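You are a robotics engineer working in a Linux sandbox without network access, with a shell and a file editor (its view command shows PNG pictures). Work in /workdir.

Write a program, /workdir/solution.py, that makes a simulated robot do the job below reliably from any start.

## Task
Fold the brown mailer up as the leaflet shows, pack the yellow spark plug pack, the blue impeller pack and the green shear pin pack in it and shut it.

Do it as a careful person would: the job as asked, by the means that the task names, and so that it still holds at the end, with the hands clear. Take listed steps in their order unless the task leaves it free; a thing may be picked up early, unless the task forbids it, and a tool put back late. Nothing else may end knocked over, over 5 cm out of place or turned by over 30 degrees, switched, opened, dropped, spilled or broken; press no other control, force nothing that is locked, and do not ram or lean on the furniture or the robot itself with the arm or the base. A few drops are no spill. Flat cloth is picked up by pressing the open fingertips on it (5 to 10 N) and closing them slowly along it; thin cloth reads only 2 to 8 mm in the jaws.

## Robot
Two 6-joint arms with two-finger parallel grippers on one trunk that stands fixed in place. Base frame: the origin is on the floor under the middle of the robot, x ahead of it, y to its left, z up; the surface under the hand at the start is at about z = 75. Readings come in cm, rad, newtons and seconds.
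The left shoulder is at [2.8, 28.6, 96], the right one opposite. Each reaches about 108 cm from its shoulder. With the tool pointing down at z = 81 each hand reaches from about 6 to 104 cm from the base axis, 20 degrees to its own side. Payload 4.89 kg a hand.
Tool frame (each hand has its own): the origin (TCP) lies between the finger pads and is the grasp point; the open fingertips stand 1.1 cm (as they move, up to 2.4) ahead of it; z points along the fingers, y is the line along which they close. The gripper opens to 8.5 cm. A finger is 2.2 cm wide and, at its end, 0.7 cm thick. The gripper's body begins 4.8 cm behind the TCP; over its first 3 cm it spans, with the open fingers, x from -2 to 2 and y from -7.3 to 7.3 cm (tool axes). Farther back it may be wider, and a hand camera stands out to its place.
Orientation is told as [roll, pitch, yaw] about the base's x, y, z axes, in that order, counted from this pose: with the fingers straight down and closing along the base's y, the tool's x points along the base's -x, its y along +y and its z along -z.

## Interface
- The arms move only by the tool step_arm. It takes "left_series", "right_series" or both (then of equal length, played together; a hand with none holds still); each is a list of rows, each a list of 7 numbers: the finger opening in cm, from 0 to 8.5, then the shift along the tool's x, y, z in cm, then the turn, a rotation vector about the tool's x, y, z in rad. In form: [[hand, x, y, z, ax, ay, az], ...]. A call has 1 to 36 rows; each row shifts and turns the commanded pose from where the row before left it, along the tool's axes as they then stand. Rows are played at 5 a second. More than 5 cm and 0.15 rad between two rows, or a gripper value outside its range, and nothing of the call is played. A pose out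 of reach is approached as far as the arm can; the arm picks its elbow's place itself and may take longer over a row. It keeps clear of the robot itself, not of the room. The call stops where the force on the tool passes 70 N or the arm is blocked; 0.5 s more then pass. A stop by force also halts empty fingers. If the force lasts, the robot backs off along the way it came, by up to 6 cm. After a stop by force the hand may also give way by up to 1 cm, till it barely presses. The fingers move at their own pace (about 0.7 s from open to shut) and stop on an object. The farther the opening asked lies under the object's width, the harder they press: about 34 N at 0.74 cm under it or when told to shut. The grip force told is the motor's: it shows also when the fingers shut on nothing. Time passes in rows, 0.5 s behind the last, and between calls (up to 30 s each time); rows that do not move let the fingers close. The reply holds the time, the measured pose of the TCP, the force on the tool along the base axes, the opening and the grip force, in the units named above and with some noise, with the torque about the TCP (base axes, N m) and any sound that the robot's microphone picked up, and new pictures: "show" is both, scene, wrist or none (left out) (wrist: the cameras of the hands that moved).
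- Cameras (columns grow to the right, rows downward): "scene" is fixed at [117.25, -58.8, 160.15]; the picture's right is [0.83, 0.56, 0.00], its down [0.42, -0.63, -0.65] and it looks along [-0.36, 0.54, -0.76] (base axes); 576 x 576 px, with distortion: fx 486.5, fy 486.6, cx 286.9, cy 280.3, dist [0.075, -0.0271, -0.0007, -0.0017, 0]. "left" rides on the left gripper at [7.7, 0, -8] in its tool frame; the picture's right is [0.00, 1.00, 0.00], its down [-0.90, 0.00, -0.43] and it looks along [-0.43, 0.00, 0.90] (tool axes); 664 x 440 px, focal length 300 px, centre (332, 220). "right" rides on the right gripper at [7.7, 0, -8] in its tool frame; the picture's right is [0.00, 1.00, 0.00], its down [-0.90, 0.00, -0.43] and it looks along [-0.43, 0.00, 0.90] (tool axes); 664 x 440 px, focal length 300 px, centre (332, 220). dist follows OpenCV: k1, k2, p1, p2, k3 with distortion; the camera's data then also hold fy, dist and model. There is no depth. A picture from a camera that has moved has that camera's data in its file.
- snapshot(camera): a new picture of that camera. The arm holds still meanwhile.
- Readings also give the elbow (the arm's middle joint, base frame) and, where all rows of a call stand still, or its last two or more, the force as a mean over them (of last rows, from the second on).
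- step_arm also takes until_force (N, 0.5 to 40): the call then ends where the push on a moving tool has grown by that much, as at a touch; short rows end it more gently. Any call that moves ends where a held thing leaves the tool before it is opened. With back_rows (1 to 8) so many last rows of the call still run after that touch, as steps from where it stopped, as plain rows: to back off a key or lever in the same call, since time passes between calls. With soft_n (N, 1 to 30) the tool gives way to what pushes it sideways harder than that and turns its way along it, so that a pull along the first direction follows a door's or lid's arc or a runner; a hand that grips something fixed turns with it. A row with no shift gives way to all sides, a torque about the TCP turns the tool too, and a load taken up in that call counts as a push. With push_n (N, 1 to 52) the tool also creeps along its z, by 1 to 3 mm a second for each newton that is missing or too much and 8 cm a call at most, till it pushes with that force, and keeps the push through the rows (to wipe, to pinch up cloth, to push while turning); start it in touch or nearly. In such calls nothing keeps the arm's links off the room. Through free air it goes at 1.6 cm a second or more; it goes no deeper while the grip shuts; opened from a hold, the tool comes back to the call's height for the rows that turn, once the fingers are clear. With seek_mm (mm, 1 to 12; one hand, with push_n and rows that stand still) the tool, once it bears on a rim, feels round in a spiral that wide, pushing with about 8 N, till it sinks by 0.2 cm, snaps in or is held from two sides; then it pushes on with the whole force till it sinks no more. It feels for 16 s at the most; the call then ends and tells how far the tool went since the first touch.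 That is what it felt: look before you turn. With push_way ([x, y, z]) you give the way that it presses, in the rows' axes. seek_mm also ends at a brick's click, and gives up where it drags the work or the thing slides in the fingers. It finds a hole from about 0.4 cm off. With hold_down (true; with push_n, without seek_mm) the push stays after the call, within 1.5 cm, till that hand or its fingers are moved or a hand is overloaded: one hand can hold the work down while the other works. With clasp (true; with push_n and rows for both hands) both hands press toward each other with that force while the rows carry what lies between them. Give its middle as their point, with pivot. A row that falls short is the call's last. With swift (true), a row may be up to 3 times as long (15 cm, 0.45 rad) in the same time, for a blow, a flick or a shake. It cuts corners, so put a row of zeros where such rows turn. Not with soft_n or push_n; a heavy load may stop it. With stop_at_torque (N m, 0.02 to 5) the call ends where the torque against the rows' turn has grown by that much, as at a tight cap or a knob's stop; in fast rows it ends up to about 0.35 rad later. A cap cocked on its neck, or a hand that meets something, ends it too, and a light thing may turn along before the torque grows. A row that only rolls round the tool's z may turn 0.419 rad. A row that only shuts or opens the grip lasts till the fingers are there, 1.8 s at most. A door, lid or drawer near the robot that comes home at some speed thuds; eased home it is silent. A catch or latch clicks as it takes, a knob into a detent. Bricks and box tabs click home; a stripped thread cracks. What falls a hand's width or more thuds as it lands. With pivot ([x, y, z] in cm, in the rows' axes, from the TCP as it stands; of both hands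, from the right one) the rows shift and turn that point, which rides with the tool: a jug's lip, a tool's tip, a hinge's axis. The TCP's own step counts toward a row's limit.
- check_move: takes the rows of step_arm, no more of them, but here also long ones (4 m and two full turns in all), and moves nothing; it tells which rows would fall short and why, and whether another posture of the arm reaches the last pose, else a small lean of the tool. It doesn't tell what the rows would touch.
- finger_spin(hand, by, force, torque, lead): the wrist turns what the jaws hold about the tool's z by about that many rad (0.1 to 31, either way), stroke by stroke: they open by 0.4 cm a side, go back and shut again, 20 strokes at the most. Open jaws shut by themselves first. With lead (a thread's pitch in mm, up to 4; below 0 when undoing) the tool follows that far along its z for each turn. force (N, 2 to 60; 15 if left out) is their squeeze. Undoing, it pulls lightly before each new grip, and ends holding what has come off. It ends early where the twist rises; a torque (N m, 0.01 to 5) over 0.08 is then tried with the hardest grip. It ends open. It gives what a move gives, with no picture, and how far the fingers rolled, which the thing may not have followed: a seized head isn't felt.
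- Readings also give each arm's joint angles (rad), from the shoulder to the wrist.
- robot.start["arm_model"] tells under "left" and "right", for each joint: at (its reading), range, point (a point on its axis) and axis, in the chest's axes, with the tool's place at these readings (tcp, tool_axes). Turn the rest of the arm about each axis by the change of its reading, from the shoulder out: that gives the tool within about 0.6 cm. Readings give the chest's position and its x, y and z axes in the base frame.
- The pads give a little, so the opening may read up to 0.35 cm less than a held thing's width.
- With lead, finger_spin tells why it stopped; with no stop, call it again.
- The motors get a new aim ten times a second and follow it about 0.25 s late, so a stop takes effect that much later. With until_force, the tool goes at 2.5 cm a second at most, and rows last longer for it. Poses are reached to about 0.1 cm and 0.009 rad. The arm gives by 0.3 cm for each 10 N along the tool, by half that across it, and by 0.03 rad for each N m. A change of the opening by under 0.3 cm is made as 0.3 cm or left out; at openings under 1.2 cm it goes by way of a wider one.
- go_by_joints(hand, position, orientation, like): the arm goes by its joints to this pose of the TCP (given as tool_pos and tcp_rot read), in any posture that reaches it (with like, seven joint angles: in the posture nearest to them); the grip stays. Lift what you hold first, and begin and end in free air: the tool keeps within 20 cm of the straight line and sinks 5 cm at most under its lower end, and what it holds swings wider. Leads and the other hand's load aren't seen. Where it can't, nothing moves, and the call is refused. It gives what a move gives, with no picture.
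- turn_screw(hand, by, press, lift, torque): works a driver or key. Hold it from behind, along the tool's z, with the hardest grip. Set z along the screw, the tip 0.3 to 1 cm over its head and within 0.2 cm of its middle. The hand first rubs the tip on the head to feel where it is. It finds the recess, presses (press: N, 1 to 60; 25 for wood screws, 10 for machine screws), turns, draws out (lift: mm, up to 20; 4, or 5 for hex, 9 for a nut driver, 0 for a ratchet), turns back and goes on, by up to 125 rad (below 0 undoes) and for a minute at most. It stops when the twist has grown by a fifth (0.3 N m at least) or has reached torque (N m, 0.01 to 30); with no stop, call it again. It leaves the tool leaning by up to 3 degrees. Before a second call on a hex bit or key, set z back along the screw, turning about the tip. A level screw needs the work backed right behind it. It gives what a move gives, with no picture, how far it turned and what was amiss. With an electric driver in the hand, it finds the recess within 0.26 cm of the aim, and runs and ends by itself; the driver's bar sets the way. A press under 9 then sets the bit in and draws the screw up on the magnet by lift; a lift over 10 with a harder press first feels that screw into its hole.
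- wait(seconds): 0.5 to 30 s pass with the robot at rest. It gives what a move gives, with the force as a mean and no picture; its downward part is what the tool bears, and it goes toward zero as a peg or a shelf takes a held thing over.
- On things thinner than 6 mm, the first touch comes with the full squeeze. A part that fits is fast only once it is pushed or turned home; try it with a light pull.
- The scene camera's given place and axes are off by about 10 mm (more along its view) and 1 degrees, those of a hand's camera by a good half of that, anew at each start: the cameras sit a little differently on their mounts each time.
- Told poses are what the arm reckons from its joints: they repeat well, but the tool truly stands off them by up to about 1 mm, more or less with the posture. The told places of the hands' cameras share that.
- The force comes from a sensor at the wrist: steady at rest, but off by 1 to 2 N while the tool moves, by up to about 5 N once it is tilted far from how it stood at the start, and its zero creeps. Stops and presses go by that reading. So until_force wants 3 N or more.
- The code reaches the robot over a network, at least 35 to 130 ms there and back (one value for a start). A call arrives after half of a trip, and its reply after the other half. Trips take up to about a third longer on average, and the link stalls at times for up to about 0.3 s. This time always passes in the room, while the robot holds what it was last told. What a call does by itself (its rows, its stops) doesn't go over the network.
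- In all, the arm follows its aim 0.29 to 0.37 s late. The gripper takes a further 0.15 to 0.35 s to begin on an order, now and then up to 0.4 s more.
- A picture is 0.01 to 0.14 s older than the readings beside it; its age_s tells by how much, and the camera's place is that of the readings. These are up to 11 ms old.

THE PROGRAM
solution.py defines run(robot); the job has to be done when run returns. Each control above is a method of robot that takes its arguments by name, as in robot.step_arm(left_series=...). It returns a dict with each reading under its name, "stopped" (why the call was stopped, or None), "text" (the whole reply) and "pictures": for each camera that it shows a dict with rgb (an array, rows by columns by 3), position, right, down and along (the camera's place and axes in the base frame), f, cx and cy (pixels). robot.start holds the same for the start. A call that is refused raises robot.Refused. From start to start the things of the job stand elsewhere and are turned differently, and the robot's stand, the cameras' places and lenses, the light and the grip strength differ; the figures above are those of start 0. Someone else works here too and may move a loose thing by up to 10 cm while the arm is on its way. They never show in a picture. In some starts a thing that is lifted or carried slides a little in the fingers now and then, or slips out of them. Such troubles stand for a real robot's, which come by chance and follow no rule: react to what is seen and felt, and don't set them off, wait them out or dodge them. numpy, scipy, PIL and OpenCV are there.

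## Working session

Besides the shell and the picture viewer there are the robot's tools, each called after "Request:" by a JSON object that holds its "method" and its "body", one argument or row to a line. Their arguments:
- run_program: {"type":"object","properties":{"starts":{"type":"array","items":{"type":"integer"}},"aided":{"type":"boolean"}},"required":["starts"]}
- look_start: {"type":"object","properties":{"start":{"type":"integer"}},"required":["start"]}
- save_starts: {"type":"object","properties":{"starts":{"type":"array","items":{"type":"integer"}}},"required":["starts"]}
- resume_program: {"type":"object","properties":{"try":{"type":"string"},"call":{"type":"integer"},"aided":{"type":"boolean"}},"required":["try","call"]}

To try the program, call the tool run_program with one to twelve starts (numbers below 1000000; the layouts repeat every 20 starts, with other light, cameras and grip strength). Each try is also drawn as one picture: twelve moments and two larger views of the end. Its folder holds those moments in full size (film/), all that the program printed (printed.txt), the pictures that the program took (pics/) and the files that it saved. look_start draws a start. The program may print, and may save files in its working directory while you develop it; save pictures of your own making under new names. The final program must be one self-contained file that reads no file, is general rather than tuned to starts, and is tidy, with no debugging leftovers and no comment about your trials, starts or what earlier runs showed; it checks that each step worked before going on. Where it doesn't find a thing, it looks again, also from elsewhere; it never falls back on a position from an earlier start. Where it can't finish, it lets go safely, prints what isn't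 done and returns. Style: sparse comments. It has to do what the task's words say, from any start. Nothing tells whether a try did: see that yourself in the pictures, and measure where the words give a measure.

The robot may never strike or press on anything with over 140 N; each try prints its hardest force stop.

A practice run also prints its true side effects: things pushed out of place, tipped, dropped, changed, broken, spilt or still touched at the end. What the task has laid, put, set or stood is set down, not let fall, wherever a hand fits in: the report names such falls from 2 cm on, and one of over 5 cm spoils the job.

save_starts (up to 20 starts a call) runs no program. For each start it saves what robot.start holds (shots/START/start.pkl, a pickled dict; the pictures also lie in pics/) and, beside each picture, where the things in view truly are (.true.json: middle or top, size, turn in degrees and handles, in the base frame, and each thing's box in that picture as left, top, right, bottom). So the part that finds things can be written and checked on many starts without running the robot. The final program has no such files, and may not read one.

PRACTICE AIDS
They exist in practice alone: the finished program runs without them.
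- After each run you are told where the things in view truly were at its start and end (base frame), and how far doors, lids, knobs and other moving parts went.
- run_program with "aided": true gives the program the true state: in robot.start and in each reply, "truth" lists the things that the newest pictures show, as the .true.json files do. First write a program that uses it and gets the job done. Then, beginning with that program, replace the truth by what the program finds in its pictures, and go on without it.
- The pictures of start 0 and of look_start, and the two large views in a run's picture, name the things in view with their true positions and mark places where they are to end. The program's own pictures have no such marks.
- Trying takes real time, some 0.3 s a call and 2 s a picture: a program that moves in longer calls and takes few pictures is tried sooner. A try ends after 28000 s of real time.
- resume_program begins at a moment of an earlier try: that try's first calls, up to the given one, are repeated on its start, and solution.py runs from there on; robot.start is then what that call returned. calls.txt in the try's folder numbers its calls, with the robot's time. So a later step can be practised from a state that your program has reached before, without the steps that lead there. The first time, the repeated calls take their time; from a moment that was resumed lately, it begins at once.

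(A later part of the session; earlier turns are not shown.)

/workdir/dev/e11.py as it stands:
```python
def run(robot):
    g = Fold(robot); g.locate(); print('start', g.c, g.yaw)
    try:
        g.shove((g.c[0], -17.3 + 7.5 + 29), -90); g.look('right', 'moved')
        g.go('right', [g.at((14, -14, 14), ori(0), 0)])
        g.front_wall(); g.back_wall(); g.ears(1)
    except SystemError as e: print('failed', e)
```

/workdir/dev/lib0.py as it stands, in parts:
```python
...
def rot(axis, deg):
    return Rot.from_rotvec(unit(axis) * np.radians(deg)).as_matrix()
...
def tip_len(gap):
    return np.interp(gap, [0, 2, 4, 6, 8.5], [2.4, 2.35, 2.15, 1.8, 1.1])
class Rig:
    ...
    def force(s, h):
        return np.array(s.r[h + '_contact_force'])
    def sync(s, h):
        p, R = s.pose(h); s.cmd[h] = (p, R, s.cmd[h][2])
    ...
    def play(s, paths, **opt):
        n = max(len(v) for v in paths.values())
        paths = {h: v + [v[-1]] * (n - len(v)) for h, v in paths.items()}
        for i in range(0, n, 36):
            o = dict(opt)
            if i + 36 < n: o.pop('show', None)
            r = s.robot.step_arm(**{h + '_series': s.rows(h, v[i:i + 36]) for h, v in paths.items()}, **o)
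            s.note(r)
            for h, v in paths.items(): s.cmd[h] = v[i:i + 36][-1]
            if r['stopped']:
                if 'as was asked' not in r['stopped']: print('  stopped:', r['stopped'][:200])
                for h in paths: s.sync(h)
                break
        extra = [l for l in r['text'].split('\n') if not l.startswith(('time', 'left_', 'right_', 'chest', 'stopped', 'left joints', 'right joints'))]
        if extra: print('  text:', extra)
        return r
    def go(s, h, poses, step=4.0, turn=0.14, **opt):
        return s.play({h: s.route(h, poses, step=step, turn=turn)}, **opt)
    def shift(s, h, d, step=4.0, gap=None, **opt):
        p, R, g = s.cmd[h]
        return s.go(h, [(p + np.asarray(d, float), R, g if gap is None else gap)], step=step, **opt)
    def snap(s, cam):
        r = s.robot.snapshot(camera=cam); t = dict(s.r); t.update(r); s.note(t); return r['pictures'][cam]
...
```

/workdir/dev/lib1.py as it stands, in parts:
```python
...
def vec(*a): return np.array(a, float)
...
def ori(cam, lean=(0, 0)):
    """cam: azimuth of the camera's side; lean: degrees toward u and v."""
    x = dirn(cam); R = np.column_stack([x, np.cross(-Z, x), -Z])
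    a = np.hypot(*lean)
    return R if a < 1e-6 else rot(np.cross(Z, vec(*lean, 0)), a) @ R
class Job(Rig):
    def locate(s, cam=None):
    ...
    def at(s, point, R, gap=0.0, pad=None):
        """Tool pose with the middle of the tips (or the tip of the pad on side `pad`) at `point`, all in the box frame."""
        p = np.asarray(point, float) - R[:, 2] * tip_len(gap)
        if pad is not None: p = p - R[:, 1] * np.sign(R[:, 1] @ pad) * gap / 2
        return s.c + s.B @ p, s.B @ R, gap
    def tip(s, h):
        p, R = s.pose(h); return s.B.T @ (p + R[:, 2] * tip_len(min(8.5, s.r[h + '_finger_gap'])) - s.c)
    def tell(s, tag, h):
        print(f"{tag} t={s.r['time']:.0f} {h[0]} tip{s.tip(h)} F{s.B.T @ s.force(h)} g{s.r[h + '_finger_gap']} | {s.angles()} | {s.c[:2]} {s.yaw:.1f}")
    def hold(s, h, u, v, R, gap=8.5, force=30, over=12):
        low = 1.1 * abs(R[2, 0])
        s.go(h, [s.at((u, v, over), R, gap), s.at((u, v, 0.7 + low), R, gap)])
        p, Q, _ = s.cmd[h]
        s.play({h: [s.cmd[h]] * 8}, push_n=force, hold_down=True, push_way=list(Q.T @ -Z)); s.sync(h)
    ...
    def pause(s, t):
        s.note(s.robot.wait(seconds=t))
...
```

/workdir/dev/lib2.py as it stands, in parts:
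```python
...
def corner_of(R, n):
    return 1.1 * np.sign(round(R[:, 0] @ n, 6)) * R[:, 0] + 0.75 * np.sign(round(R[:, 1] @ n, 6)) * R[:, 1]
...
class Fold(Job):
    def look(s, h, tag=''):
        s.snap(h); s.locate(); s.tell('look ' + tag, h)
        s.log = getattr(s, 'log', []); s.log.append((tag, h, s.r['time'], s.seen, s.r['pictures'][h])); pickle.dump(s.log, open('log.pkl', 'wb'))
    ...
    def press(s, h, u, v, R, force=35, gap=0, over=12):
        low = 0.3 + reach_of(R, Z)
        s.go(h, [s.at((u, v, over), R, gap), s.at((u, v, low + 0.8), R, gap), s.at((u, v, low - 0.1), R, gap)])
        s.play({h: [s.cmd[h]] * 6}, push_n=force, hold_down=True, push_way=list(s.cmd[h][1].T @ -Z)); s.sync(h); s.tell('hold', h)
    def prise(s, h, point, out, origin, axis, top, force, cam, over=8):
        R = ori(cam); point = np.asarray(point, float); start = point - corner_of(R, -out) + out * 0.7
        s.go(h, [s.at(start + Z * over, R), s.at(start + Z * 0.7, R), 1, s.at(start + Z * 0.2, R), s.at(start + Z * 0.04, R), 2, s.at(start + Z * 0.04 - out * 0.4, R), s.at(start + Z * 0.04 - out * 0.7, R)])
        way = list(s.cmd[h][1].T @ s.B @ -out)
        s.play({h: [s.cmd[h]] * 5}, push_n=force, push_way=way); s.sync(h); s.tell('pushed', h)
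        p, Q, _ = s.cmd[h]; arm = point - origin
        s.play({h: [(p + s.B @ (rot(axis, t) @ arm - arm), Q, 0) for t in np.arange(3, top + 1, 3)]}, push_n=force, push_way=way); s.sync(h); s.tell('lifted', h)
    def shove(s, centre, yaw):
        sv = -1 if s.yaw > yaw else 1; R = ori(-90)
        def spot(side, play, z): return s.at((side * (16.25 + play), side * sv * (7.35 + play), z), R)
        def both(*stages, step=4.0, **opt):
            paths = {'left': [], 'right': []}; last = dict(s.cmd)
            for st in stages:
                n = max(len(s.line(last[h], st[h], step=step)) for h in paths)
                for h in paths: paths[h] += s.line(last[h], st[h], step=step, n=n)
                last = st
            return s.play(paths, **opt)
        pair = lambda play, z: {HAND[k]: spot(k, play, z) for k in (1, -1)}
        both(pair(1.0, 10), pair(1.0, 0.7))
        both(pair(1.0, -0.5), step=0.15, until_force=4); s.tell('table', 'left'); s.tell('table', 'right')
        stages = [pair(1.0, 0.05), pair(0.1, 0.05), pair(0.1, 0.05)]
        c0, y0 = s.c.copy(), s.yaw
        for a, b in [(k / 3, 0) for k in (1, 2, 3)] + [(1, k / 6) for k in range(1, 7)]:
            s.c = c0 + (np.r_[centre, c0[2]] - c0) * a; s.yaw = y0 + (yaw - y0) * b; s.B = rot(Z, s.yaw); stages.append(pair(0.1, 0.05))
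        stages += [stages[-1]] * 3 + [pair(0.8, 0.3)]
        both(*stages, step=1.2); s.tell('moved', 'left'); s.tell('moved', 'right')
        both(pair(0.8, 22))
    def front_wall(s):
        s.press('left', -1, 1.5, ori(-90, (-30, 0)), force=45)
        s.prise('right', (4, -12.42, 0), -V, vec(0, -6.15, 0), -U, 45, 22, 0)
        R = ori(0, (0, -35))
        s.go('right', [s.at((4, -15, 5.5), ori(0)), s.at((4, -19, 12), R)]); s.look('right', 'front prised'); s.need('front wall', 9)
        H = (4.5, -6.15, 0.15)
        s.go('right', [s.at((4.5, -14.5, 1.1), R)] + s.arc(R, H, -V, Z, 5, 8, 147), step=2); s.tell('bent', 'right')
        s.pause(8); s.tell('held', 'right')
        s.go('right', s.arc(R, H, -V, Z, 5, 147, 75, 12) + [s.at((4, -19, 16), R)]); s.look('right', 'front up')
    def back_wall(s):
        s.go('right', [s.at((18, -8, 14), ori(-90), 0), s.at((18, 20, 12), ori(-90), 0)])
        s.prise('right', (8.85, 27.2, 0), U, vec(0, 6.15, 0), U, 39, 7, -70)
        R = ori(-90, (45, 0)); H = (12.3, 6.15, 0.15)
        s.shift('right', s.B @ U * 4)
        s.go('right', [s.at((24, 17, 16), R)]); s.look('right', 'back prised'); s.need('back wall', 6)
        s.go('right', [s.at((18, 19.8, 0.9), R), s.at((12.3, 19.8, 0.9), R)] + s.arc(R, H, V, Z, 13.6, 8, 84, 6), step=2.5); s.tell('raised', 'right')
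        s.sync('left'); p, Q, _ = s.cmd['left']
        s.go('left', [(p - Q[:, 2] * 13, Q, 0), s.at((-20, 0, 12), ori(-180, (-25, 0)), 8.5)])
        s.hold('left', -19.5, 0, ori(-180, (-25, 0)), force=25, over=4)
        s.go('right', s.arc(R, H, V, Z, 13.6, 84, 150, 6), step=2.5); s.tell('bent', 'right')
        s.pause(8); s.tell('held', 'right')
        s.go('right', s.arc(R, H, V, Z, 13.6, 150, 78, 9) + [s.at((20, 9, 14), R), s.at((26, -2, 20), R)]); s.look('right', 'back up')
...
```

```bash
cd /workdir
python3 - <<'E'
s=open('/workdir/dev/lib2.py').read()
s=s.replace("""start = point - corner_of(R, -out) + out * 0.7
        s.go(h, [s.at(start + Z * over, R), s.at(start + Z * 0.7, R), 1, s.at(start + Z * 0.2, R), s.at(start + Z * 0.04, R), 2, s.at(start + Z * 0.04 - out * 0.4, R), s.at(start + Z * 0.04 - out * 0.7, R)])
""","""start = point + out * 1.8
        s.go(h, [s.at(start + Z * over, R), s.at(start + Z * 0.7, R), 1, s.at(start + Z * 0.1, R), s.at(start - Z * 0.1, R), 2, s.at(start - Z * 0.1 - out * 0.4, R), s.at(start - Z * 0.1 - out * 0.7, R)])
""")
s=s.replace("(16.25 + play), side * sv * (7.35 + play)","(16.55 + play), side * sv * (7.4 + play)")
s=s.replace("pair(1.0, 0.05), pair(0.1, 0.05), pair(0.1, 0.05)","pair(1.0, -0.15), pair(1.0, -0.15), pair(0.1, -0.15), pair(0.1, -0.15)").replace("stages.append(pair(0.1, 0.05))","stages.append(pair(0.1, -0.15))")
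s=s.replace("-U, 45, 22, 0)\n        R = ori(0, (0, -35))\n        s.go('right', [s.at((4, -15, 5.5), ori(0)), s.at((4, -19, 12), R)])","-U, 45, 22, -90)\n        R = ori(-90, (0, -30))\n        s.go('right', [s.at((4, -15, 5.5), ori(-90)), s.at((4, -14, 18), ori(-90))])")
s=s.replace("[s.at((4.5, -14.5, 1.1), R)]","[s.at((4.5, -15.5, 3), R), s.at((4.5, -14.5, 0.7), R), 1]").replace("[s.at((4, -19, 16), R)]","[s.at((4, -12, 10), R), s.at((8, -10, 20), ori(-90))]")
s=s.replace("U, 39, 7, -70)","U, 39, 7, 0)").replace("(8.85, 27.2, 0)","(8.85, 26.5, 0)").replace("s.go('right', [s.at((18, -8, 14), ori(-90), 0), s.at((18, 20, 12), ori(-90), 0)])","s.go('right', [s.at((16, 15, 14), ori(0), 0)])")
s=s.replace("[s.at((18, 19.8, 0.9), R), s.at((12.3, 19.8, 0.9), R)]","[s.at((18, 19.8, 0.8), R), 1, s.at((12.3, 19.8, 0.8), R)]")
open('/workdir/dev/lib2.py','w').write(s)
E
sed -i 's/g.at((14, -14, 14), ori(0), 0)/g.at((14, -14, 14), ori(-90), 0)/' dev/e11.py
cat dev/lib0.py dev/lib1.py dev/lib2.py dev/e11.py > solution.py
```

```text
(no output)
```

Request:
{"method": "run_program", "body": {
  "starts": [2],
  "aided": true
}}

```text
start 2: the program ran to its end; ended at 27 s after 13 calls; force stops 2, the hardest at 113 N; side effects: spares is still touched; picture: runs/018_start2/film.png
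truly, at the start (base frame, cm): brown mailer middle [46.3, 17.7, 75.1], turned -74.0 degrees; yellow spark plug pack middle [59.5, -17.5, 77.1], turned -91.0 degrees; brown mailer inside top [46.6, 17.8, 75.3], turned -74.0 degrees; blue impeller pack middle [52.5, -17.4, 77.2], turned -91.0 degrees; green shear pin pack middle [44.5, -17.2, 76.9], turned -91.0 degrees; brown mailer lid middle [64.0, 22.9, 75.1], turned to -0.0 degrees (shut 90.0, open 0.0); brown mailer tuck flap middle [72.4, 25.4, 75.1], turned to -0.0 degrees (shut 90.0, open 0.0); spares board middle [51.0, -17.3, 75.4], turned -91.0 degrees; mailer leaflet middle [91.1, 19.5, 88.3], turned -93.0 degrees; brown mailer right lid wing middle [67.3, 11.9, 75.1], turned to 0.0 degrees (shut 90.0, open 0.0); brown mailer left lid wing middle [60.8, 34.0, 75.1], turned to 0.0 degrees (shut 90.0, open 0.0); brown mailer back wall middle [55.2, 20.3, 75.1], turned to -0.0 degrees (shut 90.0, open 0.0); used spark plug middle [62.4, -49.5, 79.4], turned 180.0 degrees; used spark plug middle [66.0, -49.5, 79.4], turned 180.0 degrees; brown mailer right back ear middle [58.6, 8.1, 75.1], turned to 0.0 degrees (shut 90.0, open 0.0); brown mailer left back ear middle [51.5, 32.5, 75.1], turned to 0.0 degrees (shut 90.0, open 0.0)
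truly, at the end (base frame, cm): brown mailer middle [47.2, 19.4, 75.1], turned -84.0 degrees; yellow spark plug pack middle [59.5, -17.5, 77.1], turned -91.0 degrees; brown mailer inside top [47.6, 19.4, 75.3], turned -84.0 degrees; blue impeller pack middle [52.5, -17.4, 77.2], turned -91.0 degrees; green shear pin pack middle [44.5, -17.2, 76.9], turned -91.0 degrees; brown mailer back wall middle [56.5, 20.3, 75.2], turned to 0.0 degrees (shut 90.0, open 0.0); brown mailer front wall middle [38.0, 18.4, 75.2], turned to 1.2 degrees (shut 90.0, open 0.0); brown mailer left outer wall middle [45.9, 32.8, 75.2], turned to 0.1 degrees (shut 90.0, open 0.0); brown mailer left back ear middle [55.1, 33.0, 75.2], turned to 0.3 degrees (shut 90.0, open 0.0); brown mailer left front ear middle [36.8, 31.1, 75.2], turned to 0.2 degrees (shut 90.0, open 0.0); brown mailer left wall top middle [45.5, 36.3, 75.2], turned to -0.1 degrees (shut 90.0, open 0.0); brown mailer right outer wall middle [48.6, 6.0, 75.2], turned to 0.0 degrees (shut 90.0, open 0.0); brown mailer right back ear middle [57.7, 7.6, 75.2], turned to 0.7 degrees (shut 90.0, open 0.0); brown mailer lid middle [65.6, 21.3, 75.2], turned to -0.0 degrees (shut 90.0, open 0.0); brown mailer right front ear middle [39.4, 5.8, 75.2], turned to 0.8 degrees (shut 90.0, open 0.0); brown mailer left inner wall middle [45.2, 39.7, 75.2], turned to -0.1 degrees (shut 90.0, open 0.0)
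truly, parts that move: brown mailer lid turns from 90 (shut) to 0 (open) degrees: -0 at the start, -0.4 to -0 on the way, -0 at the end; brown mailer tuck flap turns from 90 (shut) to 0 (open) degrees: -0 at the start, -0 to -0 on the way, -0 at the end; brown mailer right lid wing turns from 90 (shut) to 0 (open) degrees: 0 at the start, 0 to 0 on the way, 0 at the end; brown mailer left lid wing turns from 90 (shut) to 0 (open) degrees: 0 at the start, 0 to 0 on the way, 0 at the end; brown mailer back wall turns from 90 (shut) to 0 (open) degrees: -0 at the start, -0 to 0.3 on the way, 0 at the end; brown mailer right back ear turns from 90 (shut) to 0 (open) degrees: 0 at the start, 0 to 0.7 on the way, 0.7 at the end; brown mailer left back ear turns from 90 (shut) to 0 (open) degrees: 0 at the start, 0 to 0.3 on the way, 0.3 at the end; brown mailer right front ear turns from 90 (shut) to 0 (open) degrees: -0 at the start, -0 to 0.8 on the way, 0.8 at the end
start [46.3  17.69 75.  ] -73.73979529168804
table t=5 l tip[-17.58   8.34  -0.02] F[-0.13  0.98  1.  ] g0.0 |  | [46.3  17.69] -73.7
table t=5 r tip[17.5  -8.4  -0.06] F[0.39 0.62 0.7 ] g0.0 |  | [46.3  17.69] -73.7
  stopped: stopped in row 15 (left hand): the force on the tool passed its limit at 70 N (the readings are from after the stop); the commanded pose is now the measured one
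  text: ['stops so far: 1, the hardest at 70 N']
moved t=9 l tip[-16.98   6.64  -0.02] F[-0.2 -0.6  2.7] g0.0 |  | [46.3 19.2] -90.0
moved t=9 r tip[17.14 -6.75 -0.03] F[ 0.4 -0.6  0.8] g0.0 |  | [46.3 19.2] -90.0
  text: ['stops so far: 1, the hardest at 70 N']
look moved t=11 r tip[16.84 -9.27 21.98] F[-0.3   0.02 -0.6 ] g0.0 |  | [46.2  19.32] -86.0
  text: ['stops so far: 1, the hardest at 70 N']
  text: ['stops so far: 1, the hardest at 70 N']
  text: ['stops so far: 1, the hardest at 70 N']
hold t=17 l tip[-1.03  1.58  0.31] F[ 0.78 -8.88 43.9 ] g0.0 |  | [46.2  19.32] -86.0
  text: ['stops so far: 1, the hardest at 70 N']
  stopped: stopped in row 3 (left hand): the force on the tool passed its limit at 113 N (the readings are from after the stop); the commanded pose is now the measured one
  text: ['stops so far: 2, the hardest at 113 N']
pushed t=21 r tip[  4.03 -13.39  -0.02] F[ 0.18 -0.31  2.1 ] g0.0 | Rbackear=1 Rfrontear=1 Routerwall=1 | [46.2  19.32] -86.0
  text: ['stops so far: 2, the hardest at 113 N']
lifted t=25 r tip[ 3.94 -3.52  4.24] F[ 0.19 -0.21 -0.2 ] g0.0 | frontwall=1 Rbackear=1 Rfrontear=1 | [46.2  19.32] -86.0
  text: ['stops so far: 2, the hardest at 113 N']
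look front prised t=27 r tip[  3.57 -15.21  18.01] F[ 0.14  0.39 -0.1 ] g0.0 | frontwall=1 Rbackear=1 Rfrontear=1 | [47.24 19.4 ] -84.2
failed front wall
```

```bash
cd /workdir; cat runs/018_start2/calls.txt; cat > dev/e13.py <<'E'
def run(robot):
    g = Fold(robot); g.snap('right'); g.locate()
    h = 'right'; R = ori(-90)
    def T(tag): print(tag, g.tip(h), g.B.T @ g.force(h), 'L', g.tip('left'), g.B.T @ g.force('left'), g.r['stopped'] and g.r['stopped'][:90])
    for z in (0.08, -0.1, 0.0, -0.1):
        p = vec(4, -13.52, 0)
        g.go(h, [g.at(p - V * 0.6 + Z * 1, R), g.at(p - V * 0.6 + Z * z, R)]); T(f'down z={z}')
        for k in (0.0, 0.15, 0.3, 0.5, 0.7):
            r = g.go(h, [g.at(p + V * k + Z * z, R)]); T(f'  in {k}')
            if r['stopped']: break
        g.go(h, [g.at(p - V * 0.6 + Z * z, R)])
        if r['stopped']: g.sync('left'); g.shift('left', Z * 2); g.snap(h); g.locate(); g.press('left', -1, 1.5, ori(-90, (-30, 0)), force=45, over=2)
    g.look(h)
E
sed -i "s/        if extra: print('  text:', extra)/        extra = [l for l in extra if not l.startswith('stops so')]\n        if extra: print('  text:', extra)/" dev/lib0.py
cat dev/lib0.py dev/lib1.py dev/lib2.py dev/e13.py > solution.py
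```

```text
1 3.1 s step_arm
2 5.2 s step_arm
3 8.8 s step_arm
4 10.7 s step_arm
5 10.8 s snapshot
6 12.2 s step_arm
7 14.7 s step_arm
8 16.7 s step_arm
9 19.8 s step_arm
10 21.0 s step_arm
11 24.7 s step_arm
12 26.9 s step_arm
13 27.0 s snapshot
```

Request:
{"method": "resume_program", "body": {
  "try": "runs/018_start2",
  "call": 8,
  "aided": true
}}

```text
start 2: the program ran to its end; ended at 46 s after 30 calls; force stops 1, the hardest at 70 N; side effects: spares is still touched; picture: runs/019_start2/film.png
truly, at the start (base frame, cm): brown mailer middle [46.3, 17.7, 75.1], turned -74.0 degrees; yellow spark plug pack middle [59.5, -17.5, 77.1], turned -91.0 degrees; brown mailer inside top [46.6, 17.8, 75.3], turned -74.0 degrees; blue impeller pack middle [52.5, -17.4, 77.2], turned -91.0 degrees; green shear pin pack middle [44.5, -17.2, 76.9], turned -91.0 degrees; brown mailer lid middle [64.0, 22.9, 75.1], turned to -0.0 degrees (shut 90.0, open 0.0); brown mailer tuck flap middle [72.4, 25.4, 75.1], turned to -0.0 degrees (shut 90.0, open 0.0); spares board middle [51.0, -17.3, 75.4], turned -91.0 degrees; mailer leaflet middle [91.1, 19.5, 88.3], turned -93.0 degrees; brown mailer right lid wing middle [67.3, 11.9, 75.1], turned to 0.0 degrees (shut 90.0, open 0.0); brown mailer left lid wing middle [60.8, 34.0, 75.1], turned to 0.0 degrees (shut 90.0, open 0.0); brown mailer back wall middle [55.2, 20.3, 75.1], turned to -0.0 degrees (shut 90.0, open 0.0); used spark plug middle [62.4, -49.5, 79.4], turned 180.0 degrees; used spark plug middle [66.0, -49.5, 79.4], turned 180.0 degrees; brown mailer right back ear middle [58.6, 8.1, 75.1], turned to 0.0 degrees (shut 90.0, open 0.0); brown mailer left back ear middle [51.5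, 32.5, 75.1], turned to 0.0 degrees (shut 90.0, open 0.0)
truly, at the end (base frame, cm): brown mailer middle [46.4, 19.4, 75.1], turned -85.0 degrees; yellow spark plug pack middle [59.5, -17.5, 77.1], turned -91.0 degrees; blue impeller pack middle [52.5, -17.4, 77.2], turned -91.0 degrees; green shear pin pack middle [44.5, -17.2, 76.9], turned -91.0 degrees; brown mailer front wall middle [37.2, 18.6, 75.2], turned to 0.2 degrees (shut 90.0, open 0.0); brown mailer back wall middle [55.7, 20.1, 75.1], turned to 0.0 degrees (shut 90.0, open 0.0); brown mailer right front ear middle [38.3, 5.9, 75.2], turned to 0.1 degrees (shut 90.0, open 0.0); brown mailer left outer wall middle [45.4, 32.8, 75.2], turned to 0.3 degrees (shut 90.0, open 0.0); brown mailer left back ear middle [54.6, 32.8, 75.2], turned to 0.4 degrees (shut 90.0, open 0.0); brown mailer left wall top middle [45.1, 36.3, 75.2], turned to -0.0 degrees (shut 90.0, open 0.0); brown mailer left front ear middle [36.3, 31.3, 75.2], turned to 0.0 degrees (shut 90.0, open 0.0); brown mailer right outer wall middle [47.5, 5.9, 75.2], turned to 0.1 degrees (shut 90.0, open 0.0); brown mailer right back ear middle [56.6, 7.4, 75.2], turned to 0.1 degrees (shut 90.0, open 0.0); brown mailer lid middle [64.8, 20.8, 75.2], turned to -0.0 degrees (shut 90.0, open 0.0); brown mailer left inner wall middle [44.8, 39.7, 75.2], turned to -0.0 degrees (shut 90.0, open 0.0); brown mailer right wall top middle [47.8, 2.4, 75.2], turned to -0.0 degrees (shut 90.0, open 0.0)
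truly, parts that move: brown mailer lid turns from 90 (shut) to 0 (open) degrees: -0 at the start, -0 to -0 on the way, -0 at the end; brown mailer tuck flap turns from 90 (shut) to 0 (open) degrees: -0 at the start, -0 to -0 on the way, -0 at the end; brown mailer right lid wing turns from 90 (shut) to 0 (open) degrees: 0 at the start, 0 to 0 on the way, 0 at the end; brown mailer left lid wing turns from 90 (shut) to 0 (open) degrees: 0 at the start, 0 to 0 on the way, 0 at the end; brown mailer back wall turns from 90 (shut) to 0 (open) degrees: -0 at the start, -0 to -0 on the way, 0 at the end; brown mailer right back ear turns from 90 (shut) to 0 (open) degrees: 0 at the start, 0 to 0.1 on the way, 0.1 at the end; brown mailer left back ear turns from 90 (shut) to 0 (open) degrees: 0 at the start, 0 to 0.4 on the way, 0.4 at the end; brown mailer right front ear turns from 90 (shut) to 0 (open) degrees: -0 at the start, -0 to 0.1 on the way, 0.1 at the end
down z=0.08 [  3.93 -14.06   0.09] [-0.19  0.11  0.2 ] L [-1.01  1.57  0.3 ] [ 0.9  -8.58 43.6 ] None
  in 0.0 [  3.96 -13.51   0.06] [ 0.07 -1.81 -0.4 ] L [-1.01  1.57  0.3 ] [ 0.9  -8.68 43.7 ] None
  in 0.15 [  3.95 -13.51   0.07] [ 1.06 -6.39  0.  ] L [-1.01  1.58  0.3 ] [ 0.83 -8.18 43.4 ] None
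  in 0.3 [  3.95 -13.5    0.06] [ 1.46 -9.22  0.5 ] L [-1.01  1.58  0.3 ] [ 0.67 -7.67 43.2 ] None
  in 0.5 [  4.   -13.41   0.04] [  0.74 -12.28   1.5 ] L [-1.02  1.68  0.28] [ 0.66 -4.86 42.2 ] None
  in 0.7 [  3.99 -13.31   0.04] [  3.82 -15.6    2.3 ] L [-1.04  1.75  0.31] [ 0.24 -2.32 44.4 ] None
down z=-0.1 [  3.97 -14.07  -0.05] [ 0.88 -0.26  1.3 ] L [-1.05  1.75  0.31] [ 0.42 -2.64 44.8 ] None
  in 0.0 [  3.96 -13.52  -0.05] [-0.4  -1.48  2.2 ] L [-1.05  1.75  0.31] [ 0.41 -2.74 45.2 ] None
  in 0.15 [  3.93 -13.31  -0.04] [-0.03 -1.8   2.3 ] L [-1.05  1.75  0.31] [ 0.4  -2.93 45.2 ] None
  in 0.3 [  3.93 -13.31  -0.04] [ 0.26 -4.83  3.  ] L [-1.05  1.75  0.31] [ 0.33 -2.43 45.  ] None
  in 0.5 [  3.93 -13.3   -0.03] [ -0.83 -10.37   3.6 ] L [-1.05  1.75  0.31] [ 0.35 -2.13 44.7 ] None
  in 0.7 [  3.93 -13.29  -0.03] [ -0.28 -15.52   4.9 ] L [-1.05  1.76  0.31] [ 0.49 -1.64 44.5 ] None
down z=0.0 [  3.92 -14.02  -0.01] [-0.07  0.41  0.7 ] L [-1.05  1.76  0.31] [ 0.63 -2.45 45.2 ] None
  in 0.0 [  3.93 -13.44   0.04] [ 0.08 -0.31 -0.1 ] L [-1.05  1.76  0.31] [ 0.22 -2.62 45.4 ] None
  in 0.15 [  3.93 -13.3   -0.  ] [ 0.92 -4.07 -0.1 ] L [-1.05  1.76  0.31] [ 0.44 -2.24 44.8 ] None
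  in 0.3 [  3.93 -13.29  -0.  ] [ 1.22 -6.9   0.4 ] L [-1.05  1.76  0.31] [-0.05 -2.1  45.  ] None
  in 0.5 [  3.93 -13.29  -0.01] [ -0.37 -12.5    1.1 ] L [-1.05  1.77  0.31] [ 0.57 -1.84 44.5 ] None
  in 0.7 [  3.93 -13.26  -0.  ] [  2.01 -17.18   1.8 ] L [-1.05  1.79  0.31] [ 0.46 -0.63 44.  ] None
down z=-0.1 [  3.89 -13.95  -0.03] [0.22 0.29 2.1 ] L [-1.05  1.79  0.31] [ 0.59 -1.64 44.8 ] None
  in 0.0 [  3.89 -13.38  -0.06] [ 0.1  -1.41  2.7 ] L [-1.05  1.79  0.31] [ 0.5  -1.44 44.8 ] None
  in 0.15 [  3.89 -13.28  -0.05] [ 0.07 -1.81  2.6 ] L [-1.05  1.79  0.31] [ 0.29 -1.62 44.7 ] None
  in 0.3 [  3.88 -13.25  -0.05] [ 1.4  -7.22  3.8 ] L [-1.05  1.79  0.31] [ 0.01 -1.3  44.5 ] None
  in 0.5 [  3.89 -13.25  -0.04] [-0.39 -9.9   4.  ] L [-1.05  1.8   0.31] [ 0.24 -0.82 44.3 ] None
  in 0.7 [  3.9  -13.23  -0.04] [  0.23 -15.35   5.2 ] L [-1.05  1.8   0.31] [ 0.36 -0.63 44.  ] None
look  t=46 r tip[  3.82 -14.14  -0.05] F[-0.15  1.92  2.1 ] g0.0 |  | [46.44 19.38] -85.4
```

```bash
cd /workdir
cat > dev/lib2.py <<'E'
def hinged(origin, out, up, r, deg):
    """Point at r along a panel that has turned by deg from `out` toward `up`, and the normal of its outer face."""
    t = np.radians(deg)
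    return np.asarray(origin, float) + r * (out * np.cos(t) + up * np.sin(t)), out * np.sin(t) - up * np.cos(t)
def reach_of(R, n):
    return 1.1 * abs(R[:, 0] @ n) + 0.7 * abs(R[:, 1] @ n)
HAND = {1: 'right', -1: 'left'}
class Fold(Job):
    def look(s, h, tag=''):
        s.snap(h); s.locate(); s.tell('look ' + tag, h)
        s.log = getattr(s, 'log', []); s.log.append((tag, h, s.r['time'], s.seen, s.r['pictures'][h])); pickle.dump(s.log, open('log.pkl', 'wb'))
    def need(s, name, deg):
        if s.truth[name]['now'] < deg: raise SystemError(name)
    def touching(s, R, point, n):
        return s.at(point + n * (0.15 + reach_of(R, n)), R)
    def arc(s, R, origin, out, up, r, a, b, step=8):
        poses = []
        for t in np.linspace(a, b, int(np.ceil(abs(b - a) / step)) + 1):
            p, Q, g = s.touching(R, *hinged(origin, out, up, r, t))
            p[2] = max(p[2], s.c[2] + 0.15 + reach_of(R, Z) - R[2, 2] * tip_len(0))
            poses.append((p, Q, g))
        return poses
    def press(s, h, u, v, R, force=30, gap=0, over=12):
        low = 0.3 + reach_of(R, Z)
        s.go(h, [s.at((u, v, over), R, gap), s.at((u, v, low + 0.8), R, gap), s.at((u, v, low - 0.1), R, gap)])
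        s.play({h: [s.cmd[h]] * 6}, push_n=force, hold_down=True, push_way=list(s.cmd[h][1].T @ -Z)); s.sync(h); s.tell('hold', h)
    def prise(s, h, point, out, origin, axis, top, force, cam, over=8):
        R = ori(cam); point = np.asarray(point, float); start = point + out * 1.8 + Z * 0.04
        s.go(h, [s.at(start + Z * over, R), s.at(start + Z * 0.7, R), 1, s.at(start + Z * 0.2, R), s.at(start, R), 2, s.at(start - out * 0.4, R), s.at(start - out * 0.7, R)])
        way = list(s.cmd[h][1].T @ s.B @ -out)
        s.play({h: [s.cmd[h]] * 5}, push_n=force, push_way=way); s.sync(h); s.tell('pushed', h)
        p, Q, _ = s.cmd[h]; arm = point - origin
        s.play({h: [(p + s.B @ (rot(axis, t) @ arm - arm), Q, 0) for t in np.arange(3, top + 1, 3)]}, push_n=force, push_way=way); s.sync(h); s.tell('lifted', h)
    def front_wall(s):
        k = 1 if s.yaw > -90 else -1; h = HAND[k]
        s.go(h, [s.at((k * 20, -12, 18), ori(-90), 0)])
        s.press(HAND[-k], -k, 1.5, ori(-90, (-30 * k, 0)), force=35)
        s.prise(h, (4 * k, -12.42, 0), -V, vec(0, -6.15, 0), -U, 45, 16, -90)
        R = ori(-90, (0, -30)); H = (4.5 * k, -6.15, 0.15)
        s.go(h, [s.at((4 * k, -15, 5.5), ori(-90)), s.at((6 * k, -12, 18), ori(-90))]); s.look(h, 'front prised'); s.need('front wall', 9)
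        s.go(h, [s.at((4.5 * k, -15.5, 3), R), s.at((4.5 * k, -14.5, 0.7), R), 1] + s.arc(R, H, -V, Z, 5, 8, 147), step=3); s.tell('bent', h)
        s.pause(8); s.tell('held', h)
        s.go(h, s.arc(R, H, -V, Z, 5, 147, 75, 12) + [s.at((4 * k, -12, 10), R), s.at((8 * k, -10, 20), ori(-90))]); s.look(h, 'front up')
        return k
    def place(s, k, centre, yaw):
        h, o = HAND[k], HAND[-k]
        s.sync(o); p, Q, _ = s.cmd[o]
        s.go(o, [(p - Q[:, 2] * 14, Q, 0), s.at((-28 * k, 0, 20), ori(-90))])
        R = ori(90 - 90 * k)
        s.go(h, [s.at((4 * k, -6.25, 10), R, 5), s.at((4 * k, -6.25, 3.5), R, 5)])
        p, Q, _ = s.cmd[h]; s.go(h, [(p, Q, 0)]); s.tell('gripped', h)
        q, Q = s.B.T @ (p - s.c), s.B.T @ Q; poses = []; c0, y0 = s.c.copy(), s.yaw
        for a, b in [(1, j / 4) for j in range(5)]:
            s.c = c0 + (np.r_[centre, c0[2]] - c0) * a; s.yaw = y0 + (yaw - y0) * b; s.B = rot(Z, s.yaw); poses.append((s.c + s.B @ q, s.B @ Q, 0))
        s.go(h, poses, step=2, turn=0.08)
        p, Q, _ = s.cmd[h]; s.go(h, [(p, Q, 4)])
        s.go(h, [(p + Z * 5, Q, 4), s.at((14 * k, 0, 20), R, 0)]); s.look(h, 'placed')
    def back_wall(s):
        s.go('right', [s.at((20, 15, 16), ori(0), 0)])
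        s.press('left', -1, 1, ori(-90, (-30, 0)), force=30)
        s.prise('right', (8.85, 26.5, 0), U, vec(0, 6.15, 0), U, 39, 7, 0)
        R = ori(-90, (45, 0)); H = (12.3, 6.15, 0.15)
        s.go('right', [(s.cmd['right'][0] + s.B @ U * 4, *s.cmd['right'][1:]), s.at((24, 17, 16), R)]); s.look('right', 'back prised'); s.need('back wall', 6)
        s.go('right', [s.at((18, 19.8, 0.8), R), 1, s.at((12.3, 19.8, 0.8), R)] + s.arc(R, H, V, Z, 13.6, 8, 84, 6), step=2.5); s.tell('raised', 'right')
        s.sync('left'); p, Q, _ = s.cmd['left']
        s.go('left', [(p - Q[:, 2] * 13, Q, 0), s.at((-20, 0, 12), ori(-180, (-25, 0)), 8.5)])
        s.hold('left', -19.5, 0, ori(-180, (-25, 0)), force=25, over=4)
        s.go('right', s.arc(R, H, V, Z, 13.6, 84, 150, 6), step=2.5); s.tell('bent', 'right')
        s.pause(8); s.tell('held', 'right')
        s.go('right', s.arc(R, H, V, Z, 13.6, 150, 78, 9) + [s.at((20, 9, 14), R), s.at((26, -2, 20), R)]); s.look('right', 'back up'); s.need('back wall', 70)
    def ear(s, side, sv, top=147):
        h = HAND[side]; R = rot(Z, -12 * side) @ ori(-90, (45 * side, 0)) if sv > 0 else ori(-90, (45 * side, 0))
        H = (10 * side, 6.15 * sv, 3.0); out, up = U * side, -V * sv
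        s.go(h, [s.at((side * 20, sv * 8.2, 8), R), s.at((side * 14.3, sv * 8.2, 3), R), 1] + s.arc(R, H, out, up, 4.3, 0, top, 10), step=3); s.tell('bent', h)
        s.pause(8); s.tell('held', h)
        s.go(h, s.arc(R, H, out, up, 4.3, top, 70, 15) + [s.at((side * 18, 0, 9), R)])
    def ears(s, side):
        h = HAND[side]
        s.ear(side, 1); s.ear(side, -1)
        s.go(h, [s.at((side * 22, -2, 18), ori(-90, (45 * side, 0)))]); s.look(h, 'ears')
E
cat > dev/e11.py <<'E'
def run(robot):
    g = Fold(robot); g.locate(); print('start', g.c, g.yaw)
    try:
        k = g.front_wall(); g.place(k, (g.c[0], -17.3 + 7.5 + 29), -90); g.back_wall(); g.ears(1)
    except SystemError as e: print('failed', e)
E
cat dev/lib0.py dev/lib1.py dev/lib2.py dev/e11.py > solution.py
```

```text
(no output)
```

Request:
{"method": "run_program", "body": {
  "starts": [2],
  "aided": true
}}

```text
start 2: the program ran to its end; ended at 18 s after 8 calls; force stops 1, the hardest at 70 N; side effects: spares is still touched; picture: runs/020_start2/film.png
truly, at the start (base frame, cm): brown mailer middle [46.3, 17.7, 75.1], turned -74.0 degrees; yellow spark plug pack middle [59.5, -17.5, 77.1], turned -91.0 degrees; brown mailer inside top [46.6, 17.8, 75.3], turned -74.0 degrees; blue impeller pack middle [52.5, -17.4, 77.2], turned -91.0 degrees; green shear pin pack middle [44.5, -17.2, 76.9], turned -91.0 degrees; brown mailer lid middle [64.0, 22.9, 75.1], turned to -0.0 degrees (shut 90.0, open 0.0); brown mailer tuck flap middle [72.4, 25.4, 75.1], turned to -0.0 degrees (shut 90.0, open 0.0); spares board middle [51.0, -17.3, 75.4], turned -91.0 degrees; mailer leaflet middle [91.1, 19.5, 88.3], turned -93.0 degrees; brown mailer right lid wing middle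 [67.3, 11.9, 75.1], turned to 0.0 degrees (shut 90.0, open 0.0); brown mailer left lid wing middle [60.8, 34.0, 75.1], turned to 0.0 degrees (shut 90.0, open 0.0); brown mailer back wall middle [55.2, 20.3, 75.1], turned to -0.0 degrees (shut 90.0, open 0.0); used spark plug middle [62.4, -49.5, 79.4], turned 180.0 degrees; used spark plug middle [66.0, -49.5, 79.4], turned 180.0 degrees; brown mailer right back ear middle [58.6, 8.1, 75.1], turned to 0.0 degrees (shut 90.0, open 0.0); brown mailer left back ear middle [51.5, 32.5, 75.1], turned to 0.0 degrees (shut 90.0, open 0.0)
truly, at the end (base frame, cm): brown mailer middle [46.9, 17.7, 75.1], turned -72.0 degrees; yellow spark plug pack middle [59.5, -17.5, 77.1], turned -91.0 degrees; brown mailer inside top [47.3, 17.9, 75.3], turned -72.0 degrees; blue impeller pack middle [52.5, -17.4, 77.2], turned -91.0 degrees; green shear pin pack middle [44.5, -17.2, 76.9], turned -91.0 degrees; brown mailer back wall middle [55.8, 20.6, 75.1], turned to 0.0 degrees (shut 90.0, open 0.0); brown mailer front wall middle [38.1, 14.9, 75.2], turned to 1.1 degrees (shut 90.0, open 0.0); brown mailer left outer wall middle [42.8, 30.6, 75.2], turned to 0.1 degrees (shut 90.0, open 0.0); brown mailer left back ear middle [51.8, 32.7, 75.2], turned to 0.0 degrees (shut 90.0, open 0.0); brown mailer left front ear middle [34.3, 27.1, 75.2], turned to 0.0 degrees (shut 90.0, open 0.0); brown mailer left wall top middle [41.7, 33.9, 75.2], turned to -0.1 degrees (shut 90.0, open 0.0); brown mailer right outer wall middle [51.0, 4.9, 75.2], turned to 0.0 degrees (shut 90.0, open 0.0); brown mailer right back ear middle [59.5, 8.4, 75.2], turned to 0.1 degrees (shut 90.0, open 0.0); brown mailer lid middle [64.5, 23.3, 75.1],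 turned to -0.0 degrees (shut 90.0, open 0.0); brown mailer left inner wall middle [40.7, 37.2, 75.2], turned to -0.1 degrees (shut 90.0, open 0.0); brown mailer right front ear middle [42.1, 2.8, 75.2], turned to 0.1 degrees (shut 90.0, open 0.0)
truly, parts that move: brown mailer lid turns from 90 (shut) to 0 (open) degrees: -0 at the start, -0 to -0 on the way, -0 at the end; brown mailer tuck flap turns from 90 (shut) to 0 (open) degrees: -0 at the start, -0 to -0 on the way, -0 at the end; brown mailer right lid wing turns from 90 (shut) to 0 (open) degrees: 0 at the start, 0 to 0 on the way, 0 at the end; brown mailer left lid wing turns from 90 (shut) to 0 (open) degrees: 0 at the start, 0 to 0 on the way, 0 at the end; brown mailer back wall turns from 90 (shut) to 0 (open) degrees: -0 at the start, -0 to -0 on the way, 0 at the end; brown mailer right back ear turns from 90 (shut) to 0 (open) degrees: 0 at the start, 0 to 0.1 on the way, 0.1 at the end; brown mailer left back ear turns from 90 (shut) to 0 (open) degrees: 0 at the start, 0 to 0 on the way, 0 at the end; brown mailer right front ear turns from 90 (shut) to 0 (open) degrees: -0 at the start, -0 to 0.1 on the way, 0.1 at the end
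start [46.3  17.69 75.  ] -73.73979529168804
hold t=7 l tip[-0.95  1.44  0.3 ] F[-1.06 -7.92 36.4 ] g0.0 |  | [46.3  17.69] -73.7
  stopped: stopped in row 3 (left hand): the force on the tool passed its limit at 70 N (the readings are from after the stop); the commanded pose is now the measured one
pushed t=12 r tip[  4.06 -13.35   0.06] F[0.5  0.27 0.  ] g0.0 |  | [46.3  17.69] -73.7
lifted t=16 r tip[ 4.05 -5.13  4.37] F[ 0.45 -0.24 -0.4 ] g0.0 | frontwall=1 | [46.3  17.69] -73.7
look front prised t=18 r tip[  5.63 -12.74  18.04] F[-0.03 -0.1  -0.4 ] g0.0 | frontwall=1 | [46.94 17.74] -72.5
failed front wall
```

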